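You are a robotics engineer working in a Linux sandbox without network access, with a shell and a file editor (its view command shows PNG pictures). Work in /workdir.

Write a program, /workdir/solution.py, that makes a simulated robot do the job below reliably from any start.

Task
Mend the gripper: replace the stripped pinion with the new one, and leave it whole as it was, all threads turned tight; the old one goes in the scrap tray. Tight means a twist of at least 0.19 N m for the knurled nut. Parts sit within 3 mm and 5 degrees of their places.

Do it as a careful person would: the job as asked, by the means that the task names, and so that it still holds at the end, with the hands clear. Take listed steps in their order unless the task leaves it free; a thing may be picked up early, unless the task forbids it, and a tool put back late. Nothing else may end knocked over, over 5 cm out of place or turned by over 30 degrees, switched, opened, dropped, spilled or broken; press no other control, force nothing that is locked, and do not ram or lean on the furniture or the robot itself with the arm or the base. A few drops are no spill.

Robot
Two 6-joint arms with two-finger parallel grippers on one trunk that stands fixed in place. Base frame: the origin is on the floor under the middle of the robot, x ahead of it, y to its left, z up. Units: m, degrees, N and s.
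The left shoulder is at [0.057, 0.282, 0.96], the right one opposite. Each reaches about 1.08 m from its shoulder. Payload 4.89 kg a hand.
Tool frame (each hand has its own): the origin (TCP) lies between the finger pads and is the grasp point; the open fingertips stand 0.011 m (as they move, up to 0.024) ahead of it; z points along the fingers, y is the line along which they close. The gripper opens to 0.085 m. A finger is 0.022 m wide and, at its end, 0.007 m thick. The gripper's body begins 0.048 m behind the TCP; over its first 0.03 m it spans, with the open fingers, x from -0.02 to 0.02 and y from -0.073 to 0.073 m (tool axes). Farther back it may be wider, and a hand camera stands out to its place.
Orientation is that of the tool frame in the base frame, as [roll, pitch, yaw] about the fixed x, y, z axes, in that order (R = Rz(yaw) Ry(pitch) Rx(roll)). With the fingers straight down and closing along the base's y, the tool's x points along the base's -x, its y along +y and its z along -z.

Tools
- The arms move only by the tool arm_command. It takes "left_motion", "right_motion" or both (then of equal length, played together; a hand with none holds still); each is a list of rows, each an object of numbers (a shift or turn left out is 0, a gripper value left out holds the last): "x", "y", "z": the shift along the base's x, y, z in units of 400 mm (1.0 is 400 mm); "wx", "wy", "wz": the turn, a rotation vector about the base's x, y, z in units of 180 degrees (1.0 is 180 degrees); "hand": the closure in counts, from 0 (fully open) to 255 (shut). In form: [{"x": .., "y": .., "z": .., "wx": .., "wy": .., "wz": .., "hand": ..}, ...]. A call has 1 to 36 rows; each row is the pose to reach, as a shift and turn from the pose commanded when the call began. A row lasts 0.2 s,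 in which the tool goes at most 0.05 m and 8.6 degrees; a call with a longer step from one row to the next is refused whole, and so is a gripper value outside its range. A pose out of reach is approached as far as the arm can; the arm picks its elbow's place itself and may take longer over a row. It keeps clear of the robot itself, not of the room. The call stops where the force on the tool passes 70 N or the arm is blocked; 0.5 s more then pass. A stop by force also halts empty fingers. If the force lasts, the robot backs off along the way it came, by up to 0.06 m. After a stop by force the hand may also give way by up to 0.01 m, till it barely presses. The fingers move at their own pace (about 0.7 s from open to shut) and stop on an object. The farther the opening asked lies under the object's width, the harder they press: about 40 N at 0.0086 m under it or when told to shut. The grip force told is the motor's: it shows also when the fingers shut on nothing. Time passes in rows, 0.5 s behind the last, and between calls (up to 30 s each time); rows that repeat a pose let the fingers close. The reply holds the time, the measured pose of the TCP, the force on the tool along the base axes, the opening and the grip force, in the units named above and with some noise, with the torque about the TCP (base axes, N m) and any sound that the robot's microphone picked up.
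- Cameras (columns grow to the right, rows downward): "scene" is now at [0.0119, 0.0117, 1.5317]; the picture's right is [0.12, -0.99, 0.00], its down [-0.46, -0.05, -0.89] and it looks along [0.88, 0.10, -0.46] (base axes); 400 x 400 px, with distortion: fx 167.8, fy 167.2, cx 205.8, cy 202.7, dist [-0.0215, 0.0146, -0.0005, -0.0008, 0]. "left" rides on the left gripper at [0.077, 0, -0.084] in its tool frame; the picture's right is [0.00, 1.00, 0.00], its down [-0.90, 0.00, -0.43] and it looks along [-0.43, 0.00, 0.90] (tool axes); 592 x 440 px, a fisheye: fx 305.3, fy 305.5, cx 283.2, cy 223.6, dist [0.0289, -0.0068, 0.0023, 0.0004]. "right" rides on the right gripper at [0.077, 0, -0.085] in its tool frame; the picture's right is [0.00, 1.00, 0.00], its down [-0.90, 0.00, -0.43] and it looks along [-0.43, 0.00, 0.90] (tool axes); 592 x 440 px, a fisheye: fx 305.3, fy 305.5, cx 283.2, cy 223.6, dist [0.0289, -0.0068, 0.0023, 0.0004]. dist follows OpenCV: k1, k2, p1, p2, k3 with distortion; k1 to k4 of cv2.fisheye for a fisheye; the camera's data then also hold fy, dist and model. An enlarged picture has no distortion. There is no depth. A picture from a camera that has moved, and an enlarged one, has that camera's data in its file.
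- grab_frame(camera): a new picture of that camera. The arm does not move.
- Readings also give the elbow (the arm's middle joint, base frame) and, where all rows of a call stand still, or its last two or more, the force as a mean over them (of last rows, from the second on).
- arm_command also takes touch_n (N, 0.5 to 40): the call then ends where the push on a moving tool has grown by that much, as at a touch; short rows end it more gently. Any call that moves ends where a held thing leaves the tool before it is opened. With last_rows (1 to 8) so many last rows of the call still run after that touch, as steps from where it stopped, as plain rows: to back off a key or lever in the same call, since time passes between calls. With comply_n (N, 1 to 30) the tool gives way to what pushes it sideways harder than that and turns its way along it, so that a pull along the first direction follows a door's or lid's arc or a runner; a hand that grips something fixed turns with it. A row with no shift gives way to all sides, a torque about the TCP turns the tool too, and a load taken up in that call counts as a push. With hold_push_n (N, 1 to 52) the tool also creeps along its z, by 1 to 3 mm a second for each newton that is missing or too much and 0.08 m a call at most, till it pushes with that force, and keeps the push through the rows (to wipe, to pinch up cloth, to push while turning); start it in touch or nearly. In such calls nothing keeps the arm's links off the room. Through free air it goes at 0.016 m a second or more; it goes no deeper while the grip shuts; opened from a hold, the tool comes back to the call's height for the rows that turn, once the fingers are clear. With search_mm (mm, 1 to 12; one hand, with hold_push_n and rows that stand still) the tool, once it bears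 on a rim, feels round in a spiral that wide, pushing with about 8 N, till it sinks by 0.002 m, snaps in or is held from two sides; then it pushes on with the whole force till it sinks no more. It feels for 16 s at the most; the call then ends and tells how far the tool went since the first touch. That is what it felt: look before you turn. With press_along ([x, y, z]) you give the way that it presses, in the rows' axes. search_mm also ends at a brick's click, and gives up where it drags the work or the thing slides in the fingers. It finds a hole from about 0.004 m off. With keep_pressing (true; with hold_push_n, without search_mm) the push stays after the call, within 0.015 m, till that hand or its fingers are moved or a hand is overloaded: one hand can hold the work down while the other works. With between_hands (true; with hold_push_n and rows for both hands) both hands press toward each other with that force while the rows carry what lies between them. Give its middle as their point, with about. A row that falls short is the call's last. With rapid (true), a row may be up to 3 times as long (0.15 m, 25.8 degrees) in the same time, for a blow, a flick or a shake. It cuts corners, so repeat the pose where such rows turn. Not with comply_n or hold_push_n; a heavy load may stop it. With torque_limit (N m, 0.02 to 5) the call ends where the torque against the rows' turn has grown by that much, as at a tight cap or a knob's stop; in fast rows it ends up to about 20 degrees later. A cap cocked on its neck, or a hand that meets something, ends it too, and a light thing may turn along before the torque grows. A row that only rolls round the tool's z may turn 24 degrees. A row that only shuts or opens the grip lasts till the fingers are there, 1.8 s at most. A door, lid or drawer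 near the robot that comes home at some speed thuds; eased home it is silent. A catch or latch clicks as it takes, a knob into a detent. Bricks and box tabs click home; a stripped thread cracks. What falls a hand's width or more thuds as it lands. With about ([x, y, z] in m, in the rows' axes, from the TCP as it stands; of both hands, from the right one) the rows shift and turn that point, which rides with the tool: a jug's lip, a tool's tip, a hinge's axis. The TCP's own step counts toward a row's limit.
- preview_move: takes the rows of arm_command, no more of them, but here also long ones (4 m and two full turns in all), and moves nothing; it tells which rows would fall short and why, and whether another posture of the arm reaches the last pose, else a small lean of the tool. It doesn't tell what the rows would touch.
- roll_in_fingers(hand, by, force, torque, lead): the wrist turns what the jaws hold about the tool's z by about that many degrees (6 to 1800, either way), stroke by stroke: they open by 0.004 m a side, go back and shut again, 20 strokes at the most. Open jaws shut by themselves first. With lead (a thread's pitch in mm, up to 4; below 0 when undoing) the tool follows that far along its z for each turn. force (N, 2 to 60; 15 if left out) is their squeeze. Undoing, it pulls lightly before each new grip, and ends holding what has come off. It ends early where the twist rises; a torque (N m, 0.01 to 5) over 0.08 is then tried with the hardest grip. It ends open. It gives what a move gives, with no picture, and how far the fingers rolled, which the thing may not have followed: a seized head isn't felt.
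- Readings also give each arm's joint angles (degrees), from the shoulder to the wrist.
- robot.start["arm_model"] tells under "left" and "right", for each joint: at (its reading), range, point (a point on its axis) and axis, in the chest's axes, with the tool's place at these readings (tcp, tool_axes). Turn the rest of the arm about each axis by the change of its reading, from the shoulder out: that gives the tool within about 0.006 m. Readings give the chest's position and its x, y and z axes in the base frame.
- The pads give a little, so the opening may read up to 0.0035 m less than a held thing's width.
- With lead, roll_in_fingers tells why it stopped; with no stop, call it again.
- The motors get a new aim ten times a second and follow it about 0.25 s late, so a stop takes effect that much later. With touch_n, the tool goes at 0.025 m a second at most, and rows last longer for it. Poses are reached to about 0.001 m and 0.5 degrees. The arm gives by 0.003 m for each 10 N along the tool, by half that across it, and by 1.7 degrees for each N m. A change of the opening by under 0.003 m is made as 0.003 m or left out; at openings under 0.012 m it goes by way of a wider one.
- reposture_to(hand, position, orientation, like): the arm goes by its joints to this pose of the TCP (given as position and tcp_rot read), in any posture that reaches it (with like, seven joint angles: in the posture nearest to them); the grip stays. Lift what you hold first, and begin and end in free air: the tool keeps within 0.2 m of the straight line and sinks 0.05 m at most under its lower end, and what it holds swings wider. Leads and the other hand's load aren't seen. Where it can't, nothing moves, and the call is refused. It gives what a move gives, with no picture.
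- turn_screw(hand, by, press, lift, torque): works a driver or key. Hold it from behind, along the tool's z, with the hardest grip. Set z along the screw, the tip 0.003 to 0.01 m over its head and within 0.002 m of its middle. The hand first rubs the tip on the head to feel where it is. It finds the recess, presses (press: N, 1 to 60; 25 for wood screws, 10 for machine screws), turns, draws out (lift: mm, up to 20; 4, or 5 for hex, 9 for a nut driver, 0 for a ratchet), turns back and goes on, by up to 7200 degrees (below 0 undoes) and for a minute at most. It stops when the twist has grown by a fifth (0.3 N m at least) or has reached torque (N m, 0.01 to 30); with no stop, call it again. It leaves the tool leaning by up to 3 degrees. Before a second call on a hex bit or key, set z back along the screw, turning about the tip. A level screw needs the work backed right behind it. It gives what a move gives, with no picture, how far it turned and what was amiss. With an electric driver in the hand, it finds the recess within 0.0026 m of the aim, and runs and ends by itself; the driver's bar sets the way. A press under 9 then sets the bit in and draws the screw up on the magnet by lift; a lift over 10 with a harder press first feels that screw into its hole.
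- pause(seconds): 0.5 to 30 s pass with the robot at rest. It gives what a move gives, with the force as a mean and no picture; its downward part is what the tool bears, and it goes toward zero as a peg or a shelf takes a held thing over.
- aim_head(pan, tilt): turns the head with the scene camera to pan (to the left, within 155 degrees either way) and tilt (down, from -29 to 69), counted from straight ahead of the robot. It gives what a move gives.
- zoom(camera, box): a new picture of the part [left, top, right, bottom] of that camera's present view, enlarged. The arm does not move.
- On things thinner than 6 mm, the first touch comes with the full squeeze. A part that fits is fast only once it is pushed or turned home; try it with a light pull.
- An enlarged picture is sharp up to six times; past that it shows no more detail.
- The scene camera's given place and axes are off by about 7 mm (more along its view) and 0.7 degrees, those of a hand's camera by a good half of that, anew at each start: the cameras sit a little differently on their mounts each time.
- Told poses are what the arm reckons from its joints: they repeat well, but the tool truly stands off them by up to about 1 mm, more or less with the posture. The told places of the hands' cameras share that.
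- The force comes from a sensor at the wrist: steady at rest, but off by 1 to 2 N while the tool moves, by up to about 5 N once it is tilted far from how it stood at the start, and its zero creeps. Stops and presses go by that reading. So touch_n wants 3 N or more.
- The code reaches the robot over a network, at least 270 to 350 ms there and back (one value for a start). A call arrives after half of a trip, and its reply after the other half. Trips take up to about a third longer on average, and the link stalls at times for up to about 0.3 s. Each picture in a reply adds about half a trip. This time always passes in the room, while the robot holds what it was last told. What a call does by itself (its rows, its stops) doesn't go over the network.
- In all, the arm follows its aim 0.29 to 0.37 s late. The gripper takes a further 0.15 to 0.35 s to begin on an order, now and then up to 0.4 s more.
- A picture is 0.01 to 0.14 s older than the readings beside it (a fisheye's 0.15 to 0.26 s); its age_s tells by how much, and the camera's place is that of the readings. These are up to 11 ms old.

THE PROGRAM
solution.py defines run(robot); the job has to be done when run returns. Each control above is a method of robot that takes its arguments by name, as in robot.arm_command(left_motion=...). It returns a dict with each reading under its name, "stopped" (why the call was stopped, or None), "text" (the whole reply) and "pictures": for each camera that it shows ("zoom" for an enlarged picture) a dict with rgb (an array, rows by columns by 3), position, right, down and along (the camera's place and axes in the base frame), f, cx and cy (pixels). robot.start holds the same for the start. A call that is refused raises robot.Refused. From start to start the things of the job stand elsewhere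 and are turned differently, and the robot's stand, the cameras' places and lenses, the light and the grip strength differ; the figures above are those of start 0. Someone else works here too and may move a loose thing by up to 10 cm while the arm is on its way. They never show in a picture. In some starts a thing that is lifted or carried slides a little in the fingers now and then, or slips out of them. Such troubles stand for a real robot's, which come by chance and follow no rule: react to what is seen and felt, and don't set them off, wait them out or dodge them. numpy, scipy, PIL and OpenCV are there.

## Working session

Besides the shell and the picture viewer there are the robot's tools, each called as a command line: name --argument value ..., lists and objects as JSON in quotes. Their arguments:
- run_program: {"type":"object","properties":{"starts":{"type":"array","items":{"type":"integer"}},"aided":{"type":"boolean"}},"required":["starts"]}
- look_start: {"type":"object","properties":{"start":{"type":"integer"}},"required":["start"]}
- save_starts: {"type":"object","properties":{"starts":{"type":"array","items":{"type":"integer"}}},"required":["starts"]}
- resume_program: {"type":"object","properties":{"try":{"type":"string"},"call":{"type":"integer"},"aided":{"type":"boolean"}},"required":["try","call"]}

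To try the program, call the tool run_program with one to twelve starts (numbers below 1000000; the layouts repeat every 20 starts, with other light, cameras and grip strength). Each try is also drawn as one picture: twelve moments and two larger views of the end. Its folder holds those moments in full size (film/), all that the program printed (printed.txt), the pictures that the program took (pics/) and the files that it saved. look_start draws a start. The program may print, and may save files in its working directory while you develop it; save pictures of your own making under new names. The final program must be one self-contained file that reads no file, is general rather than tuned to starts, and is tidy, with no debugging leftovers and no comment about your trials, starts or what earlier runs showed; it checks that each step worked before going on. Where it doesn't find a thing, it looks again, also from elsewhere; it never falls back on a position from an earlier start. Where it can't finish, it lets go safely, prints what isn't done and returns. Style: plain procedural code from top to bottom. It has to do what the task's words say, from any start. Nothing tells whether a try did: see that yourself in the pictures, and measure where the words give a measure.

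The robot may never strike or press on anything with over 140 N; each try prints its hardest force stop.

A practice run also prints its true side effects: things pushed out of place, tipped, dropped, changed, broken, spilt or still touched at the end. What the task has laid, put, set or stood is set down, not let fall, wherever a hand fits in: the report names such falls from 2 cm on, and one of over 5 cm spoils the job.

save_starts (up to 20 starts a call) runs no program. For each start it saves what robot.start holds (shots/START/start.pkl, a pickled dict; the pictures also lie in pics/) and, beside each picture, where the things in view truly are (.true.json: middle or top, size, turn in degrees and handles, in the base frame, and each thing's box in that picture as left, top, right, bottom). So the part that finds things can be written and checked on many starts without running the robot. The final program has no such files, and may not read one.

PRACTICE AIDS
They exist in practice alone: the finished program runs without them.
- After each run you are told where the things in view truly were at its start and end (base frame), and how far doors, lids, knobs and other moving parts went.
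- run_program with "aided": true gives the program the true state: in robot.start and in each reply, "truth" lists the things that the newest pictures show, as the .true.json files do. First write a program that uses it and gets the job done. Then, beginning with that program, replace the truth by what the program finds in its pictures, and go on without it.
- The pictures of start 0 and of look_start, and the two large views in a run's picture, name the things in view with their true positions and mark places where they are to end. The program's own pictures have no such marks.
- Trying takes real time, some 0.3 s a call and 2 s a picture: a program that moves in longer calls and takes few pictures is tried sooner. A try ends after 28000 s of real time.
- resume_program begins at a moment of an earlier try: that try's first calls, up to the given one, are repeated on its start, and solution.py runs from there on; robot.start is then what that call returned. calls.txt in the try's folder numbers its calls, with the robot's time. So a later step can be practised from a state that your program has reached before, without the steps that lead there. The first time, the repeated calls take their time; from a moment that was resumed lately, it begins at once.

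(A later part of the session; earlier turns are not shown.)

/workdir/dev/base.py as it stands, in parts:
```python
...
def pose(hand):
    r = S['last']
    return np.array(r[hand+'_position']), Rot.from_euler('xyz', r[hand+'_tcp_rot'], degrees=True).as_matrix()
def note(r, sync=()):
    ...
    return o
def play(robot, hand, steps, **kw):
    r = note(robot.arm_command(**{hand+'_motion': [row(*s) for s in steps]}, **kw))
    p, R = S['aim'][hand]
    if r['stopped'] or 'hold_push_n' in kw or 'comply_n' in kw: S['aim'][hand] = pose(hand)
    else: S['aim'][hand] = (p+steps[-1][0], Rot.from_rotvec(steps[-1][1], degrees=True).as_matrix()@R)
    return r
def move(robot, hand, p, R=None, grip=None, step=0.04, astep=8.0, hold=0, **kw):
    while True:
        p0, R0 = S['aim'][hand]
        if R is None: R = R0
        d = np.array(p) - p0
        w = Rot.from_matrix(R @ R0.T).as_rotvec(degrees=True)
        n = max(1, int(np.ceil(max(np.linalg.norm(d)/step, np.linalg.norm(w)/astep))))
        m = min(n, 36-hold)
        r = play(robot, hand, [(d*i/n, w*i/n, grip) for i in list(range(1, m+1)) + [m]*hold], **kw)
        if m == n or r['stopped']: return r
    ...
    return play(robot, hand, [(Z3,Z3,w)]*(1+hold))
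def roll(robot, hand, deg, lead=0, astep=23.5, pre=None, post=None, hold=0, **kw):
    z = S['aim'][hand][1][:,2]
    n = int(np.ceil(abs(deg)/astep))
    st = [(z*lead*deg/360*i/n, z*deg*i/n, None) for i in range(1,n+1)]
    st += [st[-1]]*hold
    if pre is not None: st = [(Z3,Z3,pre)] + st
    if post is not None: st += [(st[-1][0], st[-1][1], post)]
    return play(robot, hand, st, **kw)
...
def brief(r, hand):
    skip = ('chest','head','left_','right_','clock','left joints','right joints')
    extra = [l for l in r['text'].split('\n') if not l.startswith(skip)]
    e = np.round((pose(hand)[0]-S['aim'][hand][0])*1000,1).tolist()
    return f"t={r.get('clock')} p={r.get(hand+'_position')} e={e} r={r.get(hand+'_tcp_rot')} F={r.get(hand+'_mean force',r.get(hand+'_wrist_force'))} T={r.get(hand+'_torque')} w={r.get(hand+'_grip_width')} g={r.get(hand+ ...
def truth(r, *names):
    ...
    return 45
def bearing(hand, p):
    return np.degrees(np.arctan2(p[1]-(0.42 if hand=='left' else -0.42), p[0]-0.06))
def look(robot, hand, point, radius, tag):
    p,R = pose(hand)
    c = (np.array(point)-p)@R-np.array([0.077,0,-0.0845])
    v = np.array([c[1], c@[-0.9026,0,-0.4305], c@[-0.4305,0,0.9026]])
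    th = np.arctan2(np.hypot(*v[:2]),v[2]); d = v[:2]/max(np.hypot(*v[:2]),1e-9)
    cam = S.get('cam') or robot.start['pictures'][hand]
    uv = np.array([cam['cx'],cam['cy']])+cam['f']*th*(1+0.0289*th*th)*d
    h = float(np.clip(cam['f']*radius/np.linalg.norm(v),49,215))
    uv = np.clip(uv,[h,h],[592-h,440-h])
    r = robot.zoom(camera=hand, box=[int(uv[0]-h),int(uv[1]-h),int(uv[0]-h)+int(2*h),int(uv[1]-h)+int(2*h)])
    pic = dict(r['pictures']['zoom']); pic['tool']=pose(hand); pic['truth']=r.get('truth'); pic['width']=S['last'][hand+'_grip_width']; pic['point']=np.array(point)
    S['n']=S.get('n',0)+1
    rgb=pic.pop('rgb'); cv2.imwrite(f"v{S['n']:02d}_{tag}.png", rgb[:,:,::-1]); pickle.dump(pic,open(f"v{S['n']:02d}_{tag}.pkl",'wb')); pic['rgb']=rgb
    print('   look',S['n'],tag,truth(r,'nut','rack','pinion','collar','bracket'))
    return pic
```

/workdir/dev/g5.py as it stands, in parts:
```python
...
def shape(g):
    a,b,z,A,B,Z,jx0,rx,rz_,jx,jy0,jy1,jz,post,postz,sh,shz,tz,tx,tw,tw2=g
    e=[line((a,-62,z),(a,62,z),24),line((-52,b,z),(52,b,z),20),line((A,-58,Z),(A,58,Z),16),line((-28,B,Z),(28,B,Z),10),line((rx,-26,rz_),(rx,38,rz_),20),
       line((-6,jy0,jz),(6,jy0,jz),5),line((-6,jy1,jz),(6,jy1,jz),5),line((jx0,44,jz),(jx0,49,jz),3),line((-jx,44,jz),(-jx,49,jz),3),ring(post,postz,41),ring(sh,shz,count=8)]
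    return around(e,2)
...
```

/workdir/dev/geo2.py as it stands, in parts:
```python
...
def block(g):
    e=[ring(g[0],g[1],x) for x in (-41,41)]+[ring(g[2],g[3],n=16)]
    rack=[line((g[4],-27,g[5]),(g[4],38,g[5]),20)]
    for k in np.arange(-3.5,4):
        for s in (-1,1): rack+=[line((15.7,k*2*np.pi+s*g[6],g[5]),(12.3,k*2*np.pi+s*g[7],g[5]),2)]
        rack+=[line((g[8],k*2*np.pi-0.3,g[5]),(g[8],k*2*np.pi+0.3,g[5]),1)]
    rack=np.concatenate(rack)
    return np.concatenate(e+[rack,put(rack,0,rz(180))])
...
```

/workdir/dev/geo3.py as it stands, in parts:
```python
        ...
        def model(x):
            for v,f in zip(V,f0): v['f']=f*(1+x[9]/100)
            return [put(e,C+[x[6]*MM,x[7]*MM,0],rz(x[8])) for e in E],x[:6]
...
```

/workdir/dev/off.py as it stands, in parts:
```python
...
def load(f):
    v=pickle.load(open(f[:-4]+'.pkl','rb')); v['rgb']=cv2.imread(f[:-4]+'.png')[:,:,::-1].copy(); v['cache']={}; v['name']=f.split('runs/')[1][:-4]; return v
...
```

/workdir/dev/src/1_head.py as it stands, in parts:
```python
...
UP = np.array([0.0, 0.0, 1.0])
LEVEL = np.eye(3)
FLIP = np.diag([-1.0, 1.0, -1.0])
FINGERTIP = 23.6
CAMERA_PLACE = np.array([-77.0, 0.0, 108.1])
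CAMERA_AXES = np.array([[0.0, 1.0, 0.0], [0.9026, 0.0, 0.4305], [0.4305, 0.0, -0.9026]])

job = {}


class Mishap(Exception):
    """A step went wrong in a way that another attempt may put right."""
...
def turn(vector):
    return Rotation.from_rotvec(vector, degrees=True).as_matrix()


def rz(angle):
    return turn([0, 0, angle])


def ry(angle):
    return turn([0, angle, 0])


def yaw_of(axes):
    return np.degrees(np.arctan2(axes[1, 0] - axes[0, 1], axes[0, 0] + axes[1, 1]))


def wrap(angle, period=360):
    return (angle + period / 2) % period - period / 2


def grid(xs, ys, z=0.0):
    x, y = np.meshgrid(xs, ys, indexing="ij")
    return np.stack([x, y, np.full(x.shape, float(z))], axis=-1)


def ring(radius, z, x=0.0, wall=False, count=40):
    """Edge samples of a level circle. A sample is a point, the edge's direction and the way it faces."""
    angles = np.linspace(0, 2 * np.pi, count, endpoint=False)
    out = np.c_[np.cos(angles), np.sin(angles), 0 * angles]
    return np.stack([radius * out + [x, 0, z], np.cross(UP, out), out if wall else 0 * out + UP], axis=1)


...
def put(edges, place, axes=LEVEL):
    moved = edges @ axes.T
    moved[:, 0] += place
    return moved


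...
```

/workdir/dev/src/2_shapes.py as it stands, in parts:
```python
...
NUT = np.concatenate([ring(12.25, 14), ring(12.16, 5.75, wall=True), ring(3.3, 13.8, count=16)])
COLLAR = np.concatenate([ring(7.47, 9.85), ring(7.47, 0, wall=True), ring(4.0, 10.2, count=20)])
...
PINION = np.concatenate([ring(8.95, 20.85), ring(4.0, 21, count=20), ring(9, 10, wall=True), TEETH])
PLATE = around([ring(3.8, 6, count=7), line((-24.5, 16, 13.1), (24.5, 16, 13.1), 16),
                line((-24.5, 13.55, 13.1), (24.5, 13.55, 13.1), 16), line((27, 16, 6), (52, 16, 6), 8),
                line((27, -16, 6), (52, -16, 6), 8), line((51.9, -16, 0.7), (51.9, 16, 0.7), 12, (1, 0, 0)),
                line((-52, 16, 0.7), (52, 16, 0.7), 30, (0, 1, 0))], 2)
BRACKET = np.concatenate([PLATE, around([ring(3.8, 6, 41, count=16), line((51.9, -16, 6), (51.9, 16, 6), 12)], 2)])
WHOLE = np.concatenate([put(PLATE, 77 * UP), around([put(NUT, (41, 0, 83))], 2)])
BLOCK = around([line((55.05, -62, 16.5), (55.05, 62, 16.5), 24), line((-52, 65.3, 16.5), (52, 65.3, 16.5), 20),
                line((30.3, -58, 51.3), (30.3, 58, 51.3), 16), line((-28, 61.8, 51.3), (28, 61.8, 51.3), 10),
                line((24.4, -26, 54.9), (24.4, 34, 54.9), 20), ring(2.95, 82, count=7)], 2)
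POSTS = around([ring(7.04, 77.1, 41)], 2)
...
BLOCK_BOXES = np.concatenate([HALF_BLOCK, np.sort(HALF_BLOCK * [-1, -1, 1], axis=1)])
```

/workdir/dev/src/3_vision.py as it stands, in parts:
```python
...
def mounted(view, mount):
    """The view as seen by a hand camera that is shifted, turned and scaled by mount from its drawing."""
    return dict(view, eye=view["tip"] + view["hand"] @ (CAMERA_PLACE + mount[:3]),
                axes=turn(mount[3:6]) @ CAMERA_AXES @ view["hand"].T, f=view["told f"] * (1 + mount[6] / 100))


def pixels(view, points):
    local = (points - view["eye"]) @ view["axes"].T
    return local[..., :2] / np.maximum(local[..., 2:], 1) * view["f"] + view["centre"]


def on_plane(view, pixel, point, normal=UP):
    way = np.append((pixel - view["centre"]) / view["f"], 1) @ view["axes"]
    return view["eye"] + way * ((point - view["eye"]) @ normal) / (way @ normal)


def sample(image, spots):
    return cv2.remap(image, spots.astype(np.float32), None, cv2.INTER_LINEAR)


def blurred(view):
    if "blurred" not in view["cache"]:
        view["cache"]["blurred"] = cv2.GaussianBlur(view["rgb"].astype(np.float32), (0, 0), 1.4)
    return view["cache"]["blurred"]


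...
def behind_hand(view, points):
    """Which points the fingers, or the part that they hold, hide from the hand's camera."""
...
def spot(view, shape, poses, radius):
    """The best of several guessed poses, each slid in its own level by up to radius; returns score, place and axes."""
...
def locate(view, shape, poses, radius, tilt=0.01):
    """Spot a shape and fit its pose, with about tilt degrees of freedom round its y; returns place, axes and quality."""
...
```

```bash
cd /workdir/dev/src && python3 - <<'EOF'
s=open('2_shapes.py').read()
s+='''
# seat: the part's place on the block. peg: the height at which it comes free. grip: the fingertips' height on it.
PARTS = {
    "near nut": dict(shape=NUT, seat=(-41, 0, 83), peg=91.5, size=(25, 25, 14), width=24.6, grip=5.5, colour="black"),
    "far nut": dict(shape=NUT, seat=(41, 0, 83), peg=91.5, size=(25, 25, 14), width=24.6, grip=5.5, colour="black"),
    "bracket": dict(shape=BRACKET, seat=(0, 0, 77), peg=91.5, size=(104, 32, 13), width=31.8, grip=2.5, colour="gold"),
    "collar": dict(shape=COLLAR, seat=(0, 0, 65.8), peg=83, size=(15, 15, 10), width=14.4, grip=2.5, colour="gold"),
    "old pinion": dict(shape=PINION, seat=(0, 0, 44.7), peg=83, size=(31, 31, 21), width=17.3, grip=13, colour="brown"),
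    "new pinion": dict(shape=PINION, seat=(0, 0, 44.7), peg=83, size=(31, 31, 21), width=17.3, grip=13, colour="ivory"),
}
PARKING = {"near nut": (-94, -45), "far nut": (-94, 5), "collar": (-94, 52), "bracket": (-75, 100),
           "old pinion": (-94, -45), "new pinion": (-94, -45)}
TOOTH = 360 / 14
RACK_TOP = 55
THREAD_START = 89

# Tones relative to the table's, as middle and spread of log red/green, log blue/green and log brightness.
COLOURS = {
    "table": ((0, 0, -0.15), (0.11, 0.13, 0.55)),
    "black": ((0.1, -0.03, -1.25), (0.2, 0.2, 0.45)),
    "gold": ((0.4, -1.15, -0.5), (0.25, 0.45, 0.8)),
    "brown": ((0.4, -0.55, -0.7), (0.18, 0.22, 0.7)),
    "ivory": ((0.11, -0.13, 0.15), (0.1, 0.11, 0.45)),
    "red": ((1.15, -0.2, -0.6), (0.45, 0.3, 0.8)),
    "green": ((-0.6, -0.55, -0.7), (0.35, 0.3, 0.8)),
}
'''
open('2_shapes.py','w').write(s)
EOF
cat > 4_motion.py <<'EOF'

# ---------------------------------------------------------------- moving the working hand

def reading(name):
    return np.array(job["reply"][job["hand"] + "_" + name])


def measured_pose():
    axes = Rotation.from_euler("xyz", reading("tcp_rot"), degrees=True).as_matrix() @ FLIP
    return 1000 * reading("position") - FINGERTIP * axes[:, 2], axes


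def opening():
    return 1000 * float(reading("grip_width"))


def wrist_angle():
    """The last joint's angle, signed so that it grows as the hand turns anticlockwise seen from above."""
    return job["side"] * reading("joint angles")[6]


def use_hand(side):
    job["side"], job["hand"] = side, "left" if side > 0 else "right"
    job["tip"], job["axes"] = measured_pose()


def play(rows, **limits):
    """Run rows of (fingertip place, turn since the call began, opening); returns whether one of the limits ended them."""
    motion = []
    for tip, spin, width in rows:
        axes = turn(spin) @ job["axes"]
        shift = tip - job["tip"] + FINGERTIP * (axes[:, 2] - job["axes"][:, 2])
        row = dict(zip(("x", "y", "z", "wx", "wy", "wz"), np.r_[shift / 400, spin / 180].tolist()))
        if width is not None:
            row["hand"] = int(np.clip(round((87.2 - width) / 0.3466), 0, 255))
        motion.append(row)
    job["reply"] = job["robot"].arm_command(**{job["hand"] + "_motion": motion}, **limits)
    stopped = job["reply"]["stopped"]
    short = np.linalg.norm(measured_pose()[0] - tip) > 8
    job["tip"], job["axes"] = measured_pose() if stopped or short else (tip, axes)
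    if job["held"] and (opening() < PARTS[job["held"]]["width"] - 3 or "left the tool" in (stopped or "")):
        name = let_go()
        raise Mishap(f"the {name} slipped out of the fingers")
    if stopped and not limits or short and not stopped:
        raise Mishap(stopped or "the arm fell short of its aim")
    return bool(stopped)


def shares(count, hold):
    count = int(np.clip(np.ceil(count), 1, 32))
    return [k / count for k in range(1, count + 1)] + [1.0] * hold


def roll(angle, rise=0.0, before=None, after=None, step=23.5, hold=0, **limits):
    """Turn the hand anticlockwise about its own axis, with the fingers set to an opening before and after."""
    axis = job["axes"][:, 2]
    rows = [(job["tip"] + share * rise * axis, share * angle * axis, None) for share in shares(abs(angle) / step, hold)]
    if before is not None:
        rows.insert(0, (job["tip"], 0 * axis, before))
    if after is not None:
        rows.append((*rows[-1][:2], after))
    return play(rows, **limits)


def move(tip, axes=None, width=None, step=40, hold=0, **limits):
    """Move the fingertips in a straight line, turning the hand the way that keeps the wrist within its range."""
    spin = np.zeros(3)
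    if axes is not None:
        heading = wrist_angle() - job["side"] * reading("joint angles")[0]
        swing = yaw_of(axes) - heading - wrap(yaw_of(job["axes"]) - heading)
        if abs(swing) > 110:
            roll(swing)
        spin = Rotation.from_matrix(axes @ job["axes"].T).as_rotvec(degrees=True)
    way = tip - job["tip"]
    count = max(np.linalg.norm(way) / step, np.linalg.norm(spin) / 8)
    return play([(job["tip"] + share * way, share * spin, width) for share in shares(count, hold)], **limits)


def set_fingers(width, hold=0):
    play([(job["tip"], np.zeros(3), width)] * (1 + hold))


def from_shoulder(place):
    return np.array([place[0] - 60, place[1] - 420 * job["side"], place[2] - 960])


def bearing(place):
    x, y, _ = from_shoulder(place)
    return np.degrees(np.arctan2(y, x))


def reaches(tip, axes):
    """Whether the arm takes this pose with its elbow still a little bent."""
    wrist = from_shoulder(tip + (FINGERTIP + 242) * axes[:, 2])
    angle = np.arctan2(wrist[1], wrist[0]) + job["side"] * np.arcsin(134 / np.hypot(*wrist[:2]))
    ahead = np.array([np.cos(angle), np.sin(angle), 0])
    link = np.cross(axes[:, 2], np.cross(UP, ahead))
    wrist = wrist + 100 * link / np.linalg.norm(link)
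    return (wrist @ ahead) ** 2 + wrist[2] ** 2 < 425 ** 2 + 392 ** 2 + 2 * 425 * 392 * np.cos(np.radians(14))


def leaning(tip, axes):
    """The axes, leant towards the shoulder by as little as lets the arm reach tip."""
    pivot = rz(bearing(tip))[:, 1]
    for lean in np.arange(0, 45, 0.5):
        if reaches(tip, turn(-lean * pivot) @ axes):
            return turn(-lean * pivot) @ axes
    raise Mishap("a place is out of reach")


def at_height(place, height):
    return np.array([place[0], place[1], job["table"] + height])


def rise():
    if job["tip"][2] < job["table"] + CLEAR - 1:
        tip = at_height(job["tip"], CLEAR)
        move(tip, None if reaches(tip, job["axes"]) else leaning(tip, job["axes"]), step=30)


def travel(tip, axes, width=None):
    """Go to a pose by way of a height at which the hand and its load clear the model, and come to rest there."""
    rise()
    if tip[2] < job["table"] + CLEAR - 1:
        above = at_height(tip, CLEAR)
        move(above, leaning(above, axes), width)
    move(tip, leaning(tip, axes), width, hold=1)


def step_aside():
    rise()
    move(np.array([450.0, 480.0 * job["side"], job["table"] + 340]), LEVEL, hold=1)

EOF
cat > 5_seeing.py <<'EOF'

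# ---------------------------------------------------------------- finding things

def zoom(camera, middle, half):
    left, top = int(middle[0] - half), int(middle[1] - half)
    box = [left, top, left + int(2 * half), top + int(2 * half)]
    picture = job["robot"].zoom(camera=camera, box=box)["pictures"]["zoom"]
    tip, axes = measured_pose()
    return {"rgb": picture["rgb"], "cache": {}, "told f": picture["f"], "f": picture["f"],
            "centre": np.array([picture["cx"], picture["cy"]]), "eye": 1000 * np.array(picture["position"]),
            "axes": np.array([picture["right"], picture["down"], picture["along"]]),
            "tip": tip, "hand": axes, "width": opening(),
            "load": np.array(PARTS[job["held"]]["size"]) / 2 + 3 if job["held"] else (0, 0)}


def look(point, radius):
    """An enlarged picture, from the working hand's camera, of what lies within about radius of a point."""
    tip, axes = measured_pose()
    sight = CAMERA_AXES @ ((point - tip) @ axes - CAMERA_PLACE - job["mount"][:3])
    aside = np.hypot(*sight[:2]) + 1e-6
    camera = job["robot"].start["pictures"][job["hand"]]
    size = np.array(camera["rgb"].shape[1::-1])
    middle = [camera["cx"], camera["cy"]] + camera["f"] * np.arctan2(aside, sight[2]) * sight[:2] / aside
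    half = np.clip(camera["f"] * radius / np.linalg.norm(sight), 49, size.min() / 2 - 1)
    return mounted(zoom(job["hand"], np.clip(middle, half, size - half), half), job["mount"])


def tones(view, points):
    """Log red/green, log blue/green and log brightness where a grid of points falls in the picture; nan where unseen."""
    rgb = sample(blurred(view), pixels(view, points))
    hidden = (rgb.sum(2) == 0) | behind_hand(view, points.reshape(-1, 3)).reshape(points.shape[:2])
    logs = np.log(np.dstack([rgb, rgb.mean(2)]) + 6)
    return np.where(hidden[..., None], np.nan, logs[..., [0, 2, 3]] - logs[..., [1]] * [1, 1, 0])


def likeness(view, points, colour):
    """How well the picture shows a colour at a grid of points: 1 at best, 0.5 at the edge of its range."""
    middle, spread = COLOURS[colour]
    distance = (((tones(view, points) - job["table tone"] - middle) / spread) ** 2).sum(2)
    return np.nan_to_num(1 / (1 + distance ** 2 / 2))


def on_model(points):
    place, axes = job["model"]
    return place + np.asarray(points, float) @ axes.T


def part_box(name, place):
    half = np.array(PARTS[name]["size"]) * [0.5, 0.5, 0]
    return np.array([place - half, place + half + PARTS[name]["size"][2] * UP])


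def model_boxes(without=None):
    fitted = [part_box(name, PARTS[name]["seat"]) for name in job["fitted"] if name != without]
    return np.array([*BLOCK_BOXES, *fitted])


def model_shape(view, place, axes, extra=()):
    """The model's edges as it is built up now, less those that it hides from this view."""
    edges = [BLOCK, *extra] + [put(NUT, PARTS[name]["seat"]) for name in job["fitted"] if "nut" in name]
    edges = np.concatenate(edges if "bracket" in job["fitted"] else edges + [POSTS])
    eye = (view["eye"] - place) @ axes
    crossings = (model_boxes()[:, :, None] - edges[:, 0]) / (eye - edges[:, 0] + 1e-9)
    enter, leave = crossings.min(1).max(2), crossings.max(1).min(2)
    return edges[~((enter < leave) & (enter * np.linalg.norm(eye) > 2)).any(0)]


def scan_for_model(view, places, yaws, radius):
    """The likeliest rough pose of the model near any of the places; returns score, place and axes."""
    extra = [put(PLATE, 77 * UP)] if "bracket" in job["fitted"] else []
    return max((spot(view, model_shape(view, place, LEVEL, extra)[::2], [(place, rz(yaw)) for yaw in yaws], radius)
                for place in places), key=lambda result: result[0])


def head_guesses():
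    """Rough places of the model, as the head's camera sees it from one direction after another."""
    camera = job["robot"].start["pictures"]["scene"]
    for pan, tilt in ((0, 42), (0, 47), (20, 42), (-20, 42)):
        job["reply"] = job["robot"].aim_head(pan=pan, tilt=tilt)
        view = zoom("scene", (camera["cx"], camera["cy"]), 0.37 * camera["f"])
        middle = on_plane(view, np.array(view["rgb"].shape[1::-1]) / 2, job["table"] * UP)
        places = middle + grid(np.arange(-200, 151, 50), np.arange(-250, 251, 50)).reshape(-1, 3)
        score, place, _ = scan_for_model(view, places, (-15, 0, 15), 28)
        if score > 0.27:
            yield place


def see_model(view, place, axes, radius):
    """Fit the model near a pose and, if it is there, remember that pose."""
    poses = [(place, axes @ rz(yaw)) for yaw in (-2, -1, 0, 1, 2)]
    place, axes, quality = locate(view, model_shape(view, place, axes), poses, radius)
    if quality > 0.5:
        job["model"] = place, axes
    return quality > 0.5


def overview(place):
    travel(at_height(place, 230) - [50, 0, 0], LEVEL)
    return look(at_height(place, 40), 1000)


def view_model(tip_on_model, yaw, tilt=LEVEL):
    """Hover over a point of the model, turned by yaw against it, and measure afresh where the model stands."""
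    for attempt in range(3):
        travel(at_height(on_model(tip_on_model), CLEAR), job["model"][1] @ rz(yaw) @ tilt)
        if see_model(look(on_model(50 * UP), 85), *job["model"], 5 + 10 * attempt):
            return
        place, axes = job["model"]
        places = place + grid(np.arange(-120, 121, 40), np.arange(-120, 121, 40)).reshape(-1, 3)
        score, place, axes = scan_for_model(overview(place), places, yaw_of(axes) + np.arange(-30, 31, 5), 22)
        if score > 0.2:
            job["model"] = place, axes
    raise Mishap("the model can't be made out")


def hand_points(width):
    """Points on the undersides of the fingers, their linkage, the gripper's body and its camera."""
    finger = [grid(np.linspace(-reach, reach, 5), width / 2 + np.linspace(0, out, count), z)
              for reach, out, count, z in ((11, 7, 2, 0), (11, 13, 3, 6), (14, 20, 4, 30), (18, 35, 6, 40))]
    body = [grid(np.linspace(-20, 20, 7), np.linspace(0, 73, 12), 70),
            grid(np.linspace(-100, 38, 20), np.linspace(0, 30, 5), 92)]
    half = np.concatenate([points.reshape(-1, 3) for points in finger + body])
    return np.concatenate([half, half * [1, -1, 1]])


def clearance(tip, axes, width, name):
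    """The hand's least distance from the model and from the loose parts other than the named one."""
    points = tip + hand_points(width) @ axes.T
    groups = [(*job["model"], model_boxes(name))]
    groups += [(*pose, part_box(other, 0 * UP)[None]) for other, pose in job["loose"].items() if other != name]
    gaps = []
    for place, frame, boxes in groups:
        local = ((points - place) @ frame)[:, None]
        outside = np.maximum(boxes[:, 0] - local, local - boxes[:, 1])
        gaps.append((np.linalg.norm(np.maximum(outside, 0), axis=2) + np.minimum(outside.max(2), 0)).min())
    return min(gaps)


def free_spots(view, colour, size, wish, height=0):
    """Places on a surface of one colour with room for a footprint (or a disc) of some size, the nearest to wish first."""
    points = on_model(grid(np.arange(-220, 160, 2), np.arange(-330, 331, 2), height))
    free = cv2.medianBlur((likeness(view, points, colour) > 0.3).astype(np.uint8), 5)
    for place, _ in job["loose"].values():
        free[np.linalg.norm(points - place, axis=2) < 17] = 0
    outline = cv2.MORPH_ELLIPSE if size[0] == size[1] else cv2.MORPH_RECT
    footprint = cv2.getStructuringElement(outline, (int(size[1] / 2) | 1, int(size[0] / 2) | 1))
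    places = points[cv2.erode(free, footprint, borderValue=0) > 0]
    return places[np.argsort(np.linalg.norm(places - wish, axis=1))]


def patches(view, name, near):
    """Places where a patch of the part's colour and size lies on the table, the likeliest first."""
    length, width, height = PARTS[name]["size"]
    points = on_model(grid(np.arange(-220, 124, 2), np.arange(-330, 331, 2), 0.6 * height))
    like = likeness(view, points, PARTS[name]["colour"]).astype(np.float32)
    merit = cv2.GaussianBlur(like, (0, 0), (length + width) / 16) - 1.5 * cv2.GaussianBlur(like, (0, 0), (length + width) / 4)
    peaks = (merit == cv2.dilate(merit, np.ones((11, 11)))) & (merit > 0.08)
    order = np.argsort(np.linalg.norm(points[peaks] - near, axis=1) / 1000 - merit[peaks])
    return [at_height(place, 0) for place in points[peaks][order]]


def floor_under(view, place):
    """The height of what a part rests on: the block's base, a tray's floor or the table."""
    local = (place - job["model"][0]) @ job["model"][1]
    if abs(local[0]) < 55 and abs(local[1]) < 65:
        return 17
    surroundings = at_height(place, 4) + ring(22, 0)[None, :, 0]
    return 4 * (max(likeness(view, surroundings, colour).mean() for colour in ("red", "green")) > 0.25)

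EOF
cat > 6_handling.py <<'EOF'

# ---------------------------------------------------------------- picking up and putting down

def seat_of(name):
    return on_model(PARTS[name]["seat"]), job["model"][1]


def held_pose():
    offset, axes = job["grasp"]
    return job["tip"] + job["axes"] @ offset, job["axes"] @ axes


def hand_for(place, axes):
    """The hand's pose that brings the held part to a pose."""
    hand = axes @ job["grasp"][1].T
    return place - hand @ job["grasp"][0], hand


def let_go():
    """Note that the held part is now loose, where the hand had it; returns its name."""
    name, job["held"] = job["held"], None
    job["loose"][name] = held_pose()
    return name


def spins(name):
    """The turns that have to be tried to recognise a part."""
    return {"bracket": np.arange(-90, 90, 2), "pinion": np.arange(-12, 13, 3)}.get(name.split()[-1], [0])


def grasp_pose(name, place, axes):
    """The hand's pose for gripping an upright part: clear of other things, and leaning as far as the errand needs."""
    part = PARTS[name]
    tip = place + part["grip"] * UP
    goals = [tip + 15 * UP] + [at_height(seat_of(name)[0], part["peg"] + part["grip"] + 6)] * (name != "old pinion")
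    lean = max(np.degrees(np.arccos(min(leaning(goal, LEVEL)[2, 2], 1))) for goal in goals)
    if name == "bracket":
        yaws = yaw_of(axes) + np.array([0, 180])
    else:
        yaws = (bearing(tip) if lean > 0.1 else yaw_of(job["model"][1])) + np.array(sorted(range(-180, 180, 15), key=abs))
    best = None
    for yaw in [yaw for yaw in wrap(yaws) if -160 <= yaw * job["side"] <= 130]:
        hand = rz(yaw) @ ry(-lean * np.sign(np.cos(np.radians(yaw - bearing(tip)))))
        pose = tip + 11 * abs(hand[2, 0]) * UP * (part["grip"] > 10 or part["grip"] < 3), hand
        room = min(clearance(*pose, part["width"] + 11, name), 5) - 10 * (not reaches(*pose))
        if best is None or room > best[0] + 0.5:
            best = room, pose
    if best[0] < -1:
        raise Mishap(f"there is no room to grip the {name}")
    return best[1]


def inspect(name, place, axes):
    """Look from close by for the part near a place; returns its pose, or None."""
    part = PARTS[name]
    tip, hand = grasp_pose(name, place, axes)
    hover = tip + 40 * UP
    travel(hover if clearance(hover, hand, 50, name) > 5 else at_height(tip, CLEAR), hand, part["width"] + 11)
    view = look(place + part["size"][2] / 2 * UP, part["size"][0] / 2 + 28)
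    if place[2] < job["table"] + 30:
        place = at_height(place, floor_under(view, place))
    poses = [(place, rz(yaw_of(axes) + spin)) for spin in spins(name)]
    place, axes, quality = locate(view, part["shape"], poses, 16)
    top = place + ring(part["width"] * 0.36, part["size"][2] * (name != "bracket"))[None, :, 0]
    taken = any(np.linalg.norm(place - other_place) < 8 for other, (other_place, _) in job["loose"].items() if other != name)
    if quality > 0.6 and likeness(view, top, part["colour"]).mean() > 0.15 and not taken:
        return place, axes
    return None


def find(name):
    """Find a loose part: where it was last known, then on its peg, then anywhere on the table."""
    last, axes = job["loose"].get(name, seat_of(name))
    seat = seat_of(name)[0]
    if name in job["loose"] and last[2] < job["table"] + 30:
        pose = inspect(name, last, axes)
        if pose:
            return pose
    if name in job["loose"] and np.linalg.norm((last - seat)[:2]) < 20:
        rests = {"nut": [THREAD_START], "pinion": [seat[2] - job["table"], RACK_TOP]}.get(name.split()[-1])
        for height in rests or [seat[2] - job["table"]]:
            pose = inspect(name, at_height(seat, height), job["model"][1])
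            if pose and np.linalg.norm((pose[0] - seat)[:2]) < 1.8:
                return at_height(seat, height), pose[1]
    for shift in ((0, 0, 0), (-50, -110, 0), (-50, 110, 0)):
        for place in patches(overview(on_model(shift)), name, last)[:3]:
            if all(np.linalg.norm(place - pose[0]) > 12 for other, pose in job["loose"].items() if other != name):
                pose = inspect(name, place, axes)
                if pose:
                    return pose
    raise Mishap(f"the {name} can't be found")


def pick_up(name):
    """Grip a part, on the model or wherever it lies, and lift it clear."""
    part = PARTS[name]
    if name in job["fitted"]:
        view_model(part["seat"], 0 if name == "bracket" else -90 * job["side"])
        place, axes = seat_of(name)
        tip, hand = place + part["grip"] * UP, axes @ rz(0 if name == "bracket" else -90 * job["side"])
    else:
        place, axes = job["loose"][name] = find(name)
        tip, hand = grasp_pose(name, place, axes)
    if np.linalg.norm((tip - job["tip"])[:2]) > 25 or abs(yaw_of(hand @ job["axes"].T)) > 20:
        travel(at_height(tip, CLEAR), hand)
    move(tip + (part["size"][2] - part["grip"] + 8) * UP, hand, part["width"] + 11, step=25)
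    move(tip, step=5, hold=1, touch_n=7)
    take_hold(name, place, axes if name in ("bracket", "new pinion") else rz(yaw_of(hand)))
    lift()


def take_hold(name, place, axes):
    width = PARTS[name]["width"]
    set_fingers(width - 5.5, hold=1)
    if abs(opening() - width) > 2:
        raise Mishap(f"the fingers missed the {name}")
    job["grasp"] = (place - job["tip"]) @ job["axes"], job["axes"].T @ axes
    job["held"] = name
    job["loose"].pop(name, None)
    job["fitted"].discard(name)


def lift():
    """Draw the held part straight up, gently for as long as it may be on a peg."""
    place = held_pose()[0]
    if place[2] > job["table"] + 30:
        free = job["table"] + PARTS[job["held"]]["peg"] + 3 - place[2]
        move(job["tip"] + max(free, 3) * UP, step=5)
    rise()


def check_grasp():
    """Measure how the held part lies in the fingers; returns whether it has stayed as it was gripped."""
    part = PARTS[job["held"]]
    place, axes = held_pose()
    view = look(place + part["size"][2] / 2 * UP, part["size"][0] / 2 + 12)
    offset, relative = job["grasp"]
    place, axes = view["tip"] + view["hand"] @ offset, view["hand"] @ relative
    turns = spins(job["held"]) if "pinion" in job["held"] else [0]
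    seen, seen_axes, quality = locate(view, part["shape"], [(place, axes @ rz(spin)) for spin in turns], 4, tilt=2)
    if quality < 0.45 or np.linalg.norm(seen - place) > 2 or seen_axes[:, 2] @ axes[:, 2] < np.cos(np.radians(5)):
        return False
    spin = yaw_of(axes.T @ seen_axes) * ("pinion" in job["held"])
    job["grasp"] = ((seen + place) / 2 - view["tip"]) @ view["hand"], relative @ rz(spin)
    return True


def set_down(place, hand):
    """Lower the held part till it rests on the surface at a place, let go and withdraw."""
    name = job["held"]
    tip = place - hand @ job["grasp"][0]
    travel(tip + 18 * UP, hand)
    move(tip + 4 * UP, step=5, touch_n=5) or move(tip - 5 * UP, step=1.5, hold=1, touch_n=3)
    if job["tip"][2] > tip[2] + 8:
        raise Mishap(f"something lies where the {name} was to go")
    let_go()
    job["loose"][name] = place, rz(yaw_of(job["loose"][name][1]))
    set_fingers(PARTS[name]["width"] + 11)
    move(job["tip"] + 25 * UP, step=15)


def park(name):
    """Put the held part down on a free piece of table in front of the model."""
    wish = on_model([*PARKING[name], 0])
    tilt = rz(-yaw_of(job["grasp"][1].T)) @ job["grasp"][1].T
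    travel(at_height(on_model([-60, PARKING[name][1] / 2, 0]), CLEAR), job["model"][1] @ tilt)
    view = look(wish, 1000)
    for spare in (40, 30, 20):
        length, width = PARTS[name]["size"][0] + spare / 2, PARTS[name]["width"] + spare
        options = [(0, (length, width)), (-90 * job["side"], (width, length))] if name == "bracket" else [(0, (width, width))]
        for yaw, size in options:
            hand = job["model"][1] @ rz(yaw) @ tilt
            for place in free_spots(view, "table", size, wish)[:600:3]:
                tip = place - hand @ job["grasp"][0]
                if reaches(tip, hand) and clearance(tip, hand, PARTS[name]["width"] + 11, name) > spare / 4:
                    return set_down(place, hand)
    raise Mishap(f"there is no free place for the {name}")


def scrap(name):
    """Set the held part down in the red tray."""
    for shift in (130, -130, 0):
        travel(at_height(on_model([-50, shift, 0]), CLEAR + 40), LEVEL)
        places = free_spots(look(on_model([0, 1.4 * shift, 0]), 1000), "red", (66, 66), on_model([-100, 0, 0]), 4)
        if len(places):
            place = (places[0] + places.mean(0)) / 2
            return set_down(place, leaning(place + 35 * UP, rz(bearing(place))))
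    raise Mishap("the scrap tray can't be found")


# ---------------------------------------------------------------- fitting parts onto the block

def probe(place, axes):
    """Bring the held part slowly down to a pose; returns how far short of it something holds the part up."""
    tip, hand = hand_for(place, axes)
    move(tip, hand, step=2, hold=2)
    return measured_pose()[0][2] - tip[2]


def line_up(name, yaw):
    """Hover over the part's seat and measure both the block and the grasp; returns the axes that the part is to have."""
    relative = job["grasp"][1]
    view_model(PARTS[name]["seat"], yaw, rz(yaw_of(relative)) @ relative.T)
    if not check_grasp():
        raise Mishap(f"the {name} has shifted in the fingers")
    period = {"bracket": 180, "new pinion": TOOTH}.get(name, 1)
    return job["model"][1] @ rz(period * round((yaw + yaw_of(job["grasp"][1])) / period))


def onto_peg(name, axes):
    """Feel the held part onto its peg, trying to either side if it doesn't sink; returns the place that let it on."""
    seat, peg = seat_of(name)[0], PARTS[name]["peg"]
    move(*hand_for(at_height(seat, peg + 10), axes), step=20)
    move(*hand_for(at_height(seat, peg + 3), axes), step=3, hold=1, touch_n=5)
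    seat = seat - (measured_pose()[0] - job["tip"]) / 2
    for x, y in ((0, 0), (1.3, 0), (-1.3, 0), (0, 1.3), (0, -1.3), (2.6, 0), (-2.6, 0)):
        place = seat + rz(yaw_of(job["axes"])) @ [x, y, 0]
        move(*hand_for(at_height(place, peg + 2), axes))
        if probe(at_height(place, peg - 3.5), axes) < 2.2:
            return place
        move(job["tip"] + 5.5 * UP)
    raise Mishap(f"the {name} doesn't go onto its peg")


def mesh_with_racks(place, axes):
    """Lower the pinion to the racks and turn it till its teeth go between theirs; returns the axes at which they do."""
    move(*hand_for(at_height(place, RACK_TOP + 3), axes), step=4, touch_n=7)
    for spin in (0, 4, -4, 8, -8, 12, -12, 2, -2, 6, -6, 10, -10):
        move(*hand_for(at_height(place, RACK_TOP + 2), axes @ rz(spin)))
        if probe(at_height(place, RACK_TOP - 3.5), axes @ rz(spin)) < 1.8:
            return axes @ rz(spin)
        move(job["tip"] + 5.5 * UP)
    raise Mishap("the pinion doesn't mesh with the racks")


def fit_part(name):
    """Slide the held pinion, collar or bracket down to its seat, let go and see that it sits there."""
    part = PARTS[name]
    yaw = 0 if name == "bracket" else -90 * job["side"]
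    axes = line_up(name, yaw)
    place = onto_peg(name, axes)
    if name == "new pinion":
        axes = mesh_with_racks(place, axes)
    move(*hand_for(at_height(place, part["seat"][2] + 2), axes), step=3, touch_n=8)
    if probe(at_height(place, part["seat"][2] - 1.5), axes) > 4:
        raise Mishap(f"the {name} doesn't go home")
    let_go()
    set_fingers(part["width"] + 11)
    view_model(part["seat"], yaw)
    seat = seat_of(name)[0]
    seen, _, quality = locate(look(seat + 10 * UP, part["size"][0] / 2 + 15), part["shape"], [(seat, axes)], 5)
    if quality < 0.45 or np.linalg.norm(seen - seat) > 2:
        raise Mishap(f"the {name} doesn't sit in its place")
    del job["loose"][name]
    job["fitted"].add(name)

EOF
cat > 7_nuts.py <<'EOF'

# ---------------------------------------------------------------- the knurled nuts

def nut_grip(name, height=91.5):
    """The hand's pose for turning a nut, with the fingertips' circle above the bracket's flanges."""
    stud = seat_of(name)[0]
    hand = leaning(at_height(stud, 103), rz(bearing(stud)))
    return at_height(stud, 96) + (height + 19 * abs(hand[2, 0]) - 96) * hand[:, 2], hand


def feel_nut_top(name):
    """Touch the nut's top with nearly shut fingers; returns its height above the table."""
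    top = at_height(seat_of(name)[0], 97)
    hand = nut_grip(name)[1]
    dip = 7 * abs(hand[2, 0])
    move(top + 14 * UP, hand, 14, step=20)
    move(top - 14 * UP, step=1.5, touch_n=4)
    height = measured_pose()[0][2] - dip - job["table"]
    move(job["tip"] + 6 * UP)
    return height


def unscrew(name):
    """Undo a nut with strokes of the wrist and lift it off its stud."""
    view_model(PARTS[name]["seat"], bearing(seat_of(name)[0]) - yaw_of(job["model"][1]))
    tip, hand = nut_grip(name)
    move(tip + 14 * UP, hand, 36, step=20)
    move(tip, step=4, hold=1, touch_n=7)
    tip = tip - (measured_pose()[0] - job["tip"]) * [0.5, 0.5, 0]
    set_fingers(0, hold=1)
    if abs(opening() - PARTS[name]["width"]) > 2:
        raise Mishap(f"the fingers missed the {name}")
    roll(40, step=5, after=32)
    for stroke in range(10):
        roll(-STROKE / 2 - wrist_angle())
        move(tip)
        roll(STROKE, rise=STROKE / 360, before=21.5, after=32)
        if stroke >= 6:
            place = at_height(seat_of(name)[0], THREAD_START)
            move(nut_grip(name, THREAD_START + PARTS[name]["grip"])[0], hand)
            set_fingers(0, hold=2)
            slack = reading("mean force")[2]
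            move(job["tip"] + 2.5 * UP, hold=2)
            pull = slack - reading("mean force")[2]
            move(job["tip"] - 2.5 * UP)
            if pull < 2.5:
                take_hold(name, place, rz(yaw_of(hand)))
                return lift()
            set_fingers(32)
    raise Mishap(f"the {name} doesn't come off")


def tighten(tip):
    """Turn the nut on in small steps with the hardest grip; returns the twist that it bears."""
    set_fingers(32)
    roll(100 - wrist_angle())
    move(tip, hold=2)
    zero = reading("torque")[2]
    set_fingers(0, hold=1)
    twists = []
    while len(twists) < 18:
        roll(-6, step=3, hold=2)
        twists.append(reading("torque")[2] - zero)
        if len(twists) >= 5 and np.median(twists[-5:]) > TIGHT + 0.08:
            break
    set_fingers(32)
    return np.median(twists[-5:])


def screw_on(name):
    """Set the held nut on its stud, run it down with a light grip, tighten it and feel that it is down."""
    onto_peg(name, line_up(name, bearing(seat_of(name)[0]) - yaw_of(job["model"][1])))
    let_go()
    set_fingers(32)
    tip, hand = nut_grip(name)
    move(tip + 2 * UP, hand, hold=1)
    tip = tip - (measured_pose()[0] - job["tip"]) * [0.5, 0.5, 0]
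    del job["loose"][name]
    job["fitted"].add(name)
    for stroke in range(11):
        roll(STROKE / 2 - wrist_angle())
        move(tip + (2 if stroke < 2 else 0.6) * UP)
        set_fingers(22.3)
        if abs(opening() - PARTS[name]["width"]) > 2:
            break
        if stroke < 2:
            move(job["tip"] - UP)
        snug = roll(-STROKE, rise=-STROKE / 360, **({"torque_limit": 0.08} if stroke >= 5 else {}))
        if (snug or stroke >= 7) and tighten(tip) > TIGHT + 0.02:
            move(tip + 15 * UP)
            if feel_nut_top(name) < 98.5:
                job["tight"].add(name)
                return
            break
        set_fingers(32)
    raise Mishap(f"the {name} isn't tight on its seat")

EOF
cat > 8_job.py <<'EOF'

# ---------------------------------------------------------------- the job

def calibrate(views, place, axes):
    """Fit the camera's mount and the model's pose to views of the whole model; returns the share of edges that agree."""
    def scene(x):
        return [(mounted(view, x[:7]), put(WHOLE, place + [x[7], x[8], 0], axes @ rz(x[9]))) for view in views]

    unknowns, quality = fit(scene, np.r_[job["mount"], 0, 0, 0], [4, 4, 4, 0.5, 0.5, 0.5, 0.7, 2, 2, 1])
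    job["mount"] = unknowns[:7]
    job["model"] = place + [unknowns[7], unknowns[8], 0], axes @ rz(unknowns[9])
    return quality


def survey(guess):
    """Measure the model, the table's height and the hand camera's mount; returns whether the model is near guess."""
    job["mount"] = np.zeros(7)
    view = overview(guess)
    places = guess + grid((-25, 25), (-25, 25)).reshape(-1, 3)
    score, place, axes = scan_for_model(view, places, np.arange(-30, 31, 3), 27)
    if score < 0.2:
        return False
    job["model"] = place, axes
    job["table tone"] = np.nanmedian(tones(view, on_model(grid(np.arange(-125, -70, 3), np.arange(-70, 71, 3)))), axis=(0, 1))
    views, sightings = [], []
    for yaw in (0, 90, -90, -160):
        travel(at_height(place, 160) - [20, 0, 0], rz(yaw * job["side"]))
        view = look(place + 80 * UP, 75)
        sight = pixels(view, place + 85 * UP)
        poses = [(on_plane(view, sight, place + (85 + rise_by) * UP) - 85 * UP, axes @ rz(spin))
                 for rise_by in range(-14, 15, 2) for spin in ((-1, 0, 1) if views else (-3, -2, -1, 0, 1, 2, 3))]
        score, seen, axes = spot(view, WHOLE, poses, 14)
        if score < 0.3:
            return False
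        views.append(view)
        sightings.append(seen - place)
    shifts = np.linalg.lstsq(np.vstack([np.c_[-view["hand"], LEVEL[:, :2]] for view in views]),
                             np.concatenate(sightings), rcond=None)[0]
    job["mount"][:3] = shifts[:3]
    if calibrate(views, place + [*shifts[3:], 0], axes) < 0.6:
        return False
    tip, hand = nut_grip("near nut")
    travel(at_height(tip, CLEAR), hand)
    error = feel_nut_top("near nut") - 97
    job["table"] += error
    job["mount"][2] += error
    set_fingers(36)
    job["model"] = job["model"][0] + error * UP, job["model"][1]
    move(nut_grip("near nut")[0], step=4, hold=2, touch_n=7)
    return calibrate(views + [look(job["tip"], 28)], *job["model"]) > 0.6


def recover():
    """After a mishap: put down what is still held, or open the fingers, and lift the hand clear."""
    if job["held"]:
        lift()
        park(job["held"])
    else:
        set_fingers(max(opening(), min(opening() + 11, 43)))
    rise()


def bring(name, destination):
    """Take a part and hand it to destination(name), beginning again after a mishap."""
    for attempt in range(7):
        try:
            if attempt:
                recover()
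            if "nut" in name and name in job["fitted"]:
                unscrew(name)
            else:
                pick_up(name)
            return destination(name)
        except Mishap as mishap:
            print(f"Trying again: {mishap}.")
    raise Mishap(f"the {name} couldn't be brought to its place")


def mend():
    for side in (1, -1):
        use_hand(side)
        step_aside()
    for guess in head_guesses():
        use_hand(1 if guess[1] > 25 else -1)
        if survey(guess):
            break
        step_aside()
    else:
        raise Mishap("the model gripper can't be found")
    for name in ("near nut", "far nut", "bracket", "collar"):
        bring(name, park)
    bring("old pinion", scrap)
    for name in ("new pinion", "collar", "bracket"):
        bring(name, fit_part)
    for name in ("far nut", "near nut"):
        bring(name, screw_on)


def run(robot):
    job.clear()
    job.update(robot=robot, reply=robot.start, table=TABLE, held=None, loose={}, tight=set(),
               fitted=set(PARTS) - {"new pinion"})
    try:
        mend()
        print("The gripper is mended and the stripped pinion is in the scrap tray.")
    except Mishap as mishap:
        print(f"The job isn't done: {mishap}.")
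        recover()
    step_aside()
EOF
python3 - <<'EOF'
s=open('1_head.py').read()
s=s.replace('''
job = {}
''','''TABLE = 740.0   # the table's usual height; it is measured by touch
CLEAR = 135.0   # fingertips this far above the table pass over the model, with any part in them
STROKE = 336.0  # one sweep of the wrist
TIGHT = 0.19    # N m

job = {}
''')
open('1_head.py','w').write(s)
EOF
cd .. && cat > wrap.py <<'EOF'


# ======== development wrapper
import pickle as _pk, time as _tm, traceback as _tb, sys as _sy
_LOG = open('log.txt', 'w'); _N = [0]; _DEPTH = [0]; _T0 = _tm.time(); _TRUTH = {}
def _f(v):
    if isinstance(v, dict): return v.get('name', 'dict')
    if callable(v): return v.__name__
    if isinstance(v, np.ndarray):
        if v.shape == (3, 3): return 'R(%.1f,%.1f)' % (yaw_of(v), np.degrees(np.arccos(min(v[2, 2], 1))))
        return str(np.round(v, 2).tolist()).replace(' ', '') if v.size <= 11 else 'arr%s' % (v.shape,)
    if isinstance(v, (tuple, list)): return '(' + ','.join(_f(e) for e in v[:4]) + (',..%d' % len(v) if len(v) > 4 else '') + ')'
    if isinstance(v, (float, np.floating)): return '%.3g' % v if abs(v) < 100 else '%.1f' % v
    return str(v)
def _log(*a):
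    _LOG.write('%6.1f ' % job['reply']['clock'] + ' ' * _DEPTH[0] + ' '.join(str(e) for e in a) + '\n'); _LOG.flush()
def _tr(r):
    for t in r.get('truth') or []:
        if 'centre' in t and any(k in t['name'] for k in ('nut', 'pinion', 'collar', 'bracket', 'rack', 'body')):
            _log('   T', t['name'], [round(1000 * c) for c in t['centre']], 'yaw', t['yaw'], 'tilt', t['tilt'])
def _wrap(name, entry=True):
    fn = globals()[name]
    def inner(*a, **k):
        head = name + _f(a) + (str({x: _f(y) for x, y in k.items()}) if k else '')
        if entry: _log('>', head)
        _DEPTH[0] += 1
        try: r = fn(*a, **k)
        except Mishap as e:
            _DEPTH[0] -= 1; _log('!', name, e); raise
        _DEPTH[0] -= 1
        if r is not None or not entry: _log('<', name if entry else head, '=', _f(r))
        return r
    inner.__name__ = name
    globals()[name] = inner
_play = play
def play(rows, **k):
    try: return _play(rows, **k)
    finally:
        r = job['reply']; h = job['hand']; p = measured_pose()
        extra = [l for l in r['text'].split('\n') if not l.startswith(('chest', 'head', 'left', 'right', 'clock', 'stopped'))]
        _log('.', _sy._getframe(2).f_code.co_name, len(rows), np.round(p[0], 1).tolist(), 'e', np.round(p[0] - rows[-1][0], 1).tolist(), _f(p[1]), 'j6 %.0f' % wrist_angle(), 'F', r.get(h + '_mean force', r.get(h + '_wrist_force')), 'Tz', r[h + '_torque'][2], 'w %.1f' % opening(), 'g', r[h + '_gripper_force'], (r['stopped'] or '')[:110], extra or '')
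_zoom = zoom
def zoom(camera, middle, half):
    rb = job['robot']; z = rb.zoom; got = []
    class _R:
        start = rb.start
        def zoom(self, **k): got.append(z(**k)); return got[0]
    job['robot'] = _R()
    try: v = _zoom(camera, middle, half)
    finally: job['robot'] = rb
    _N[0] += 1; f = _sy._getframe(1)
    while f.f_code.co_name in ('look', 'inner', 'overview'): f = f.f_back
    v['name'] = 'v%03d_%s' % (_N[0], f.f_code.co_name)
    cv2.imwrite(v['name'] + '.png', v['rgb'][:, :, ::-1])
    _pk.dump({**{k: x for k, x in v.items() if k not in ('rgb', 'cache')}, 'truth': got[0].get('truth'), 'camera': camera, 'job': {k: x for k, x in job.items() if k not in ('robot', 'reply')}}, open(v['name'] + '.pkl', 'wb'))
    _log('LOOK', v['name']); _tr(got[0])
    return v
for _n in ('survey', 'bring', 'pick_up', 'find', 'inspect', 'park', 'scrap', 'set_down', 'fit_part', 'onto_peg', 'mesh_with_racks', 'unscrew', 'screw_on', 'tighten', 'recover', 'view_model', 'check_grasp', 'feel_nut_top') + tuple(globals().get('_MORE', ())):
    if _n in globals(): _wrap(_n)
for _n in ('locate', 'scan_for_model', 'calibrate', 'grasp_pose', 'patches', 'free_spots', 'floor_under', 'probe'):
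    if _n in globals(): _wrap(_n, False)
_run = run
def run(robot):
    try: _run(robot)
    except Exception:
        _log(_tb.format_exc()); print(_tb.format_exc()[-600:])
    _log('END mount', _f(job.get('mount')), 'table', job['table'], 'real', round(_tm.time() - _T0), 'cpu', round(_tm.process_time()))
EOF
cat > build.sh <<'EOF'
#!/bin/bash
# build.sh final | build.sh dev [extra files]
cd /workdir/dev
cat src/[1-9]*.py > main.py
if [ "$1" = final ]; then cp main.py ../solution.py; else shift; cat main.py wrap.py "$@" > ../solution.py; fi
python3 -m py_compile ../solution.py && python3 -m pyflakes main.py 2>/dev/null; wc -l main.py
EOF
chmod +x build.sh; ./build.sh dev
python3 - <<'EOF'
import sys; sys.path.insert(0,'/workdir/dev')
from off import *
exec(open('/workdir/dev/base.py').read().replace('def roll','def roll0').replace('def bearing','def bearing0').replace('def move','def move0').replace('def rz','def rz0').replace('def ry','def ry0').replace('def look','def look0').replace('def play','def play0'))
job.update(side=1,table=740)
for tip in ([918,50,849],[877,50,875],[877,-100,800],[800,-150,780]):
    a=leaning(np.array(tip,float),LEVEL); print(tip,np.degrees(np.arccos(a[2,2])),a[:,2],lean('left',np.array(tip)/1000,bearing0('left',np.array(tip)/1000)))
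import pickle
s=pickle.load(open('/workdir/shots/0/start.pkl','rb')); print({k:(v if k!='rgb' else v.shape) for k,v in s['pictures']['left'].items()})
EOF
```

```text
1027 main.py
[918, 50, 849] 6.000000000000086 [-0.09598399  0.0413917   0.9945219 ] 6.0
[877, 50, 875] 0.0 [0. 0. 1.] 0.0
[877, -100, 800] 12.000000000000018 [-0.17539825  0.11163658  0.9781476 ] 12.0
[800, -150, 780] 3.99999999999995 [-0.05526288  0.04256735  0.99756405] 4.0
{'position': array([0.4788, 0.2771, 1.1604]), 'right': array([-0.0012,  1.    , -0.001 ]), 'down': array([0.9026, 0.0016, 0.4304]), 'along': array([ 4.304e-01, -4.000e-04, -9.026e-01]), 'f': 305.3, 'cx': 283.2, 'cy': 223.6, 'fy': 305.5, 'dist': array([ 0.0289, -0.0068,  0.0023,  0.0004]), 'model': 'fisheye', 'age_s': 0.164, 'rgb': (440, 592, 3)}
```

```bash
cd /workdir/dev && sed -i 's/ \* UP \* (part\["grip"\] > 10 or part\["grip"\] < 3), hand/ * UP, hand/' src/6_handling.py && ./build.sh dev
```

```text
1027 main.py
```

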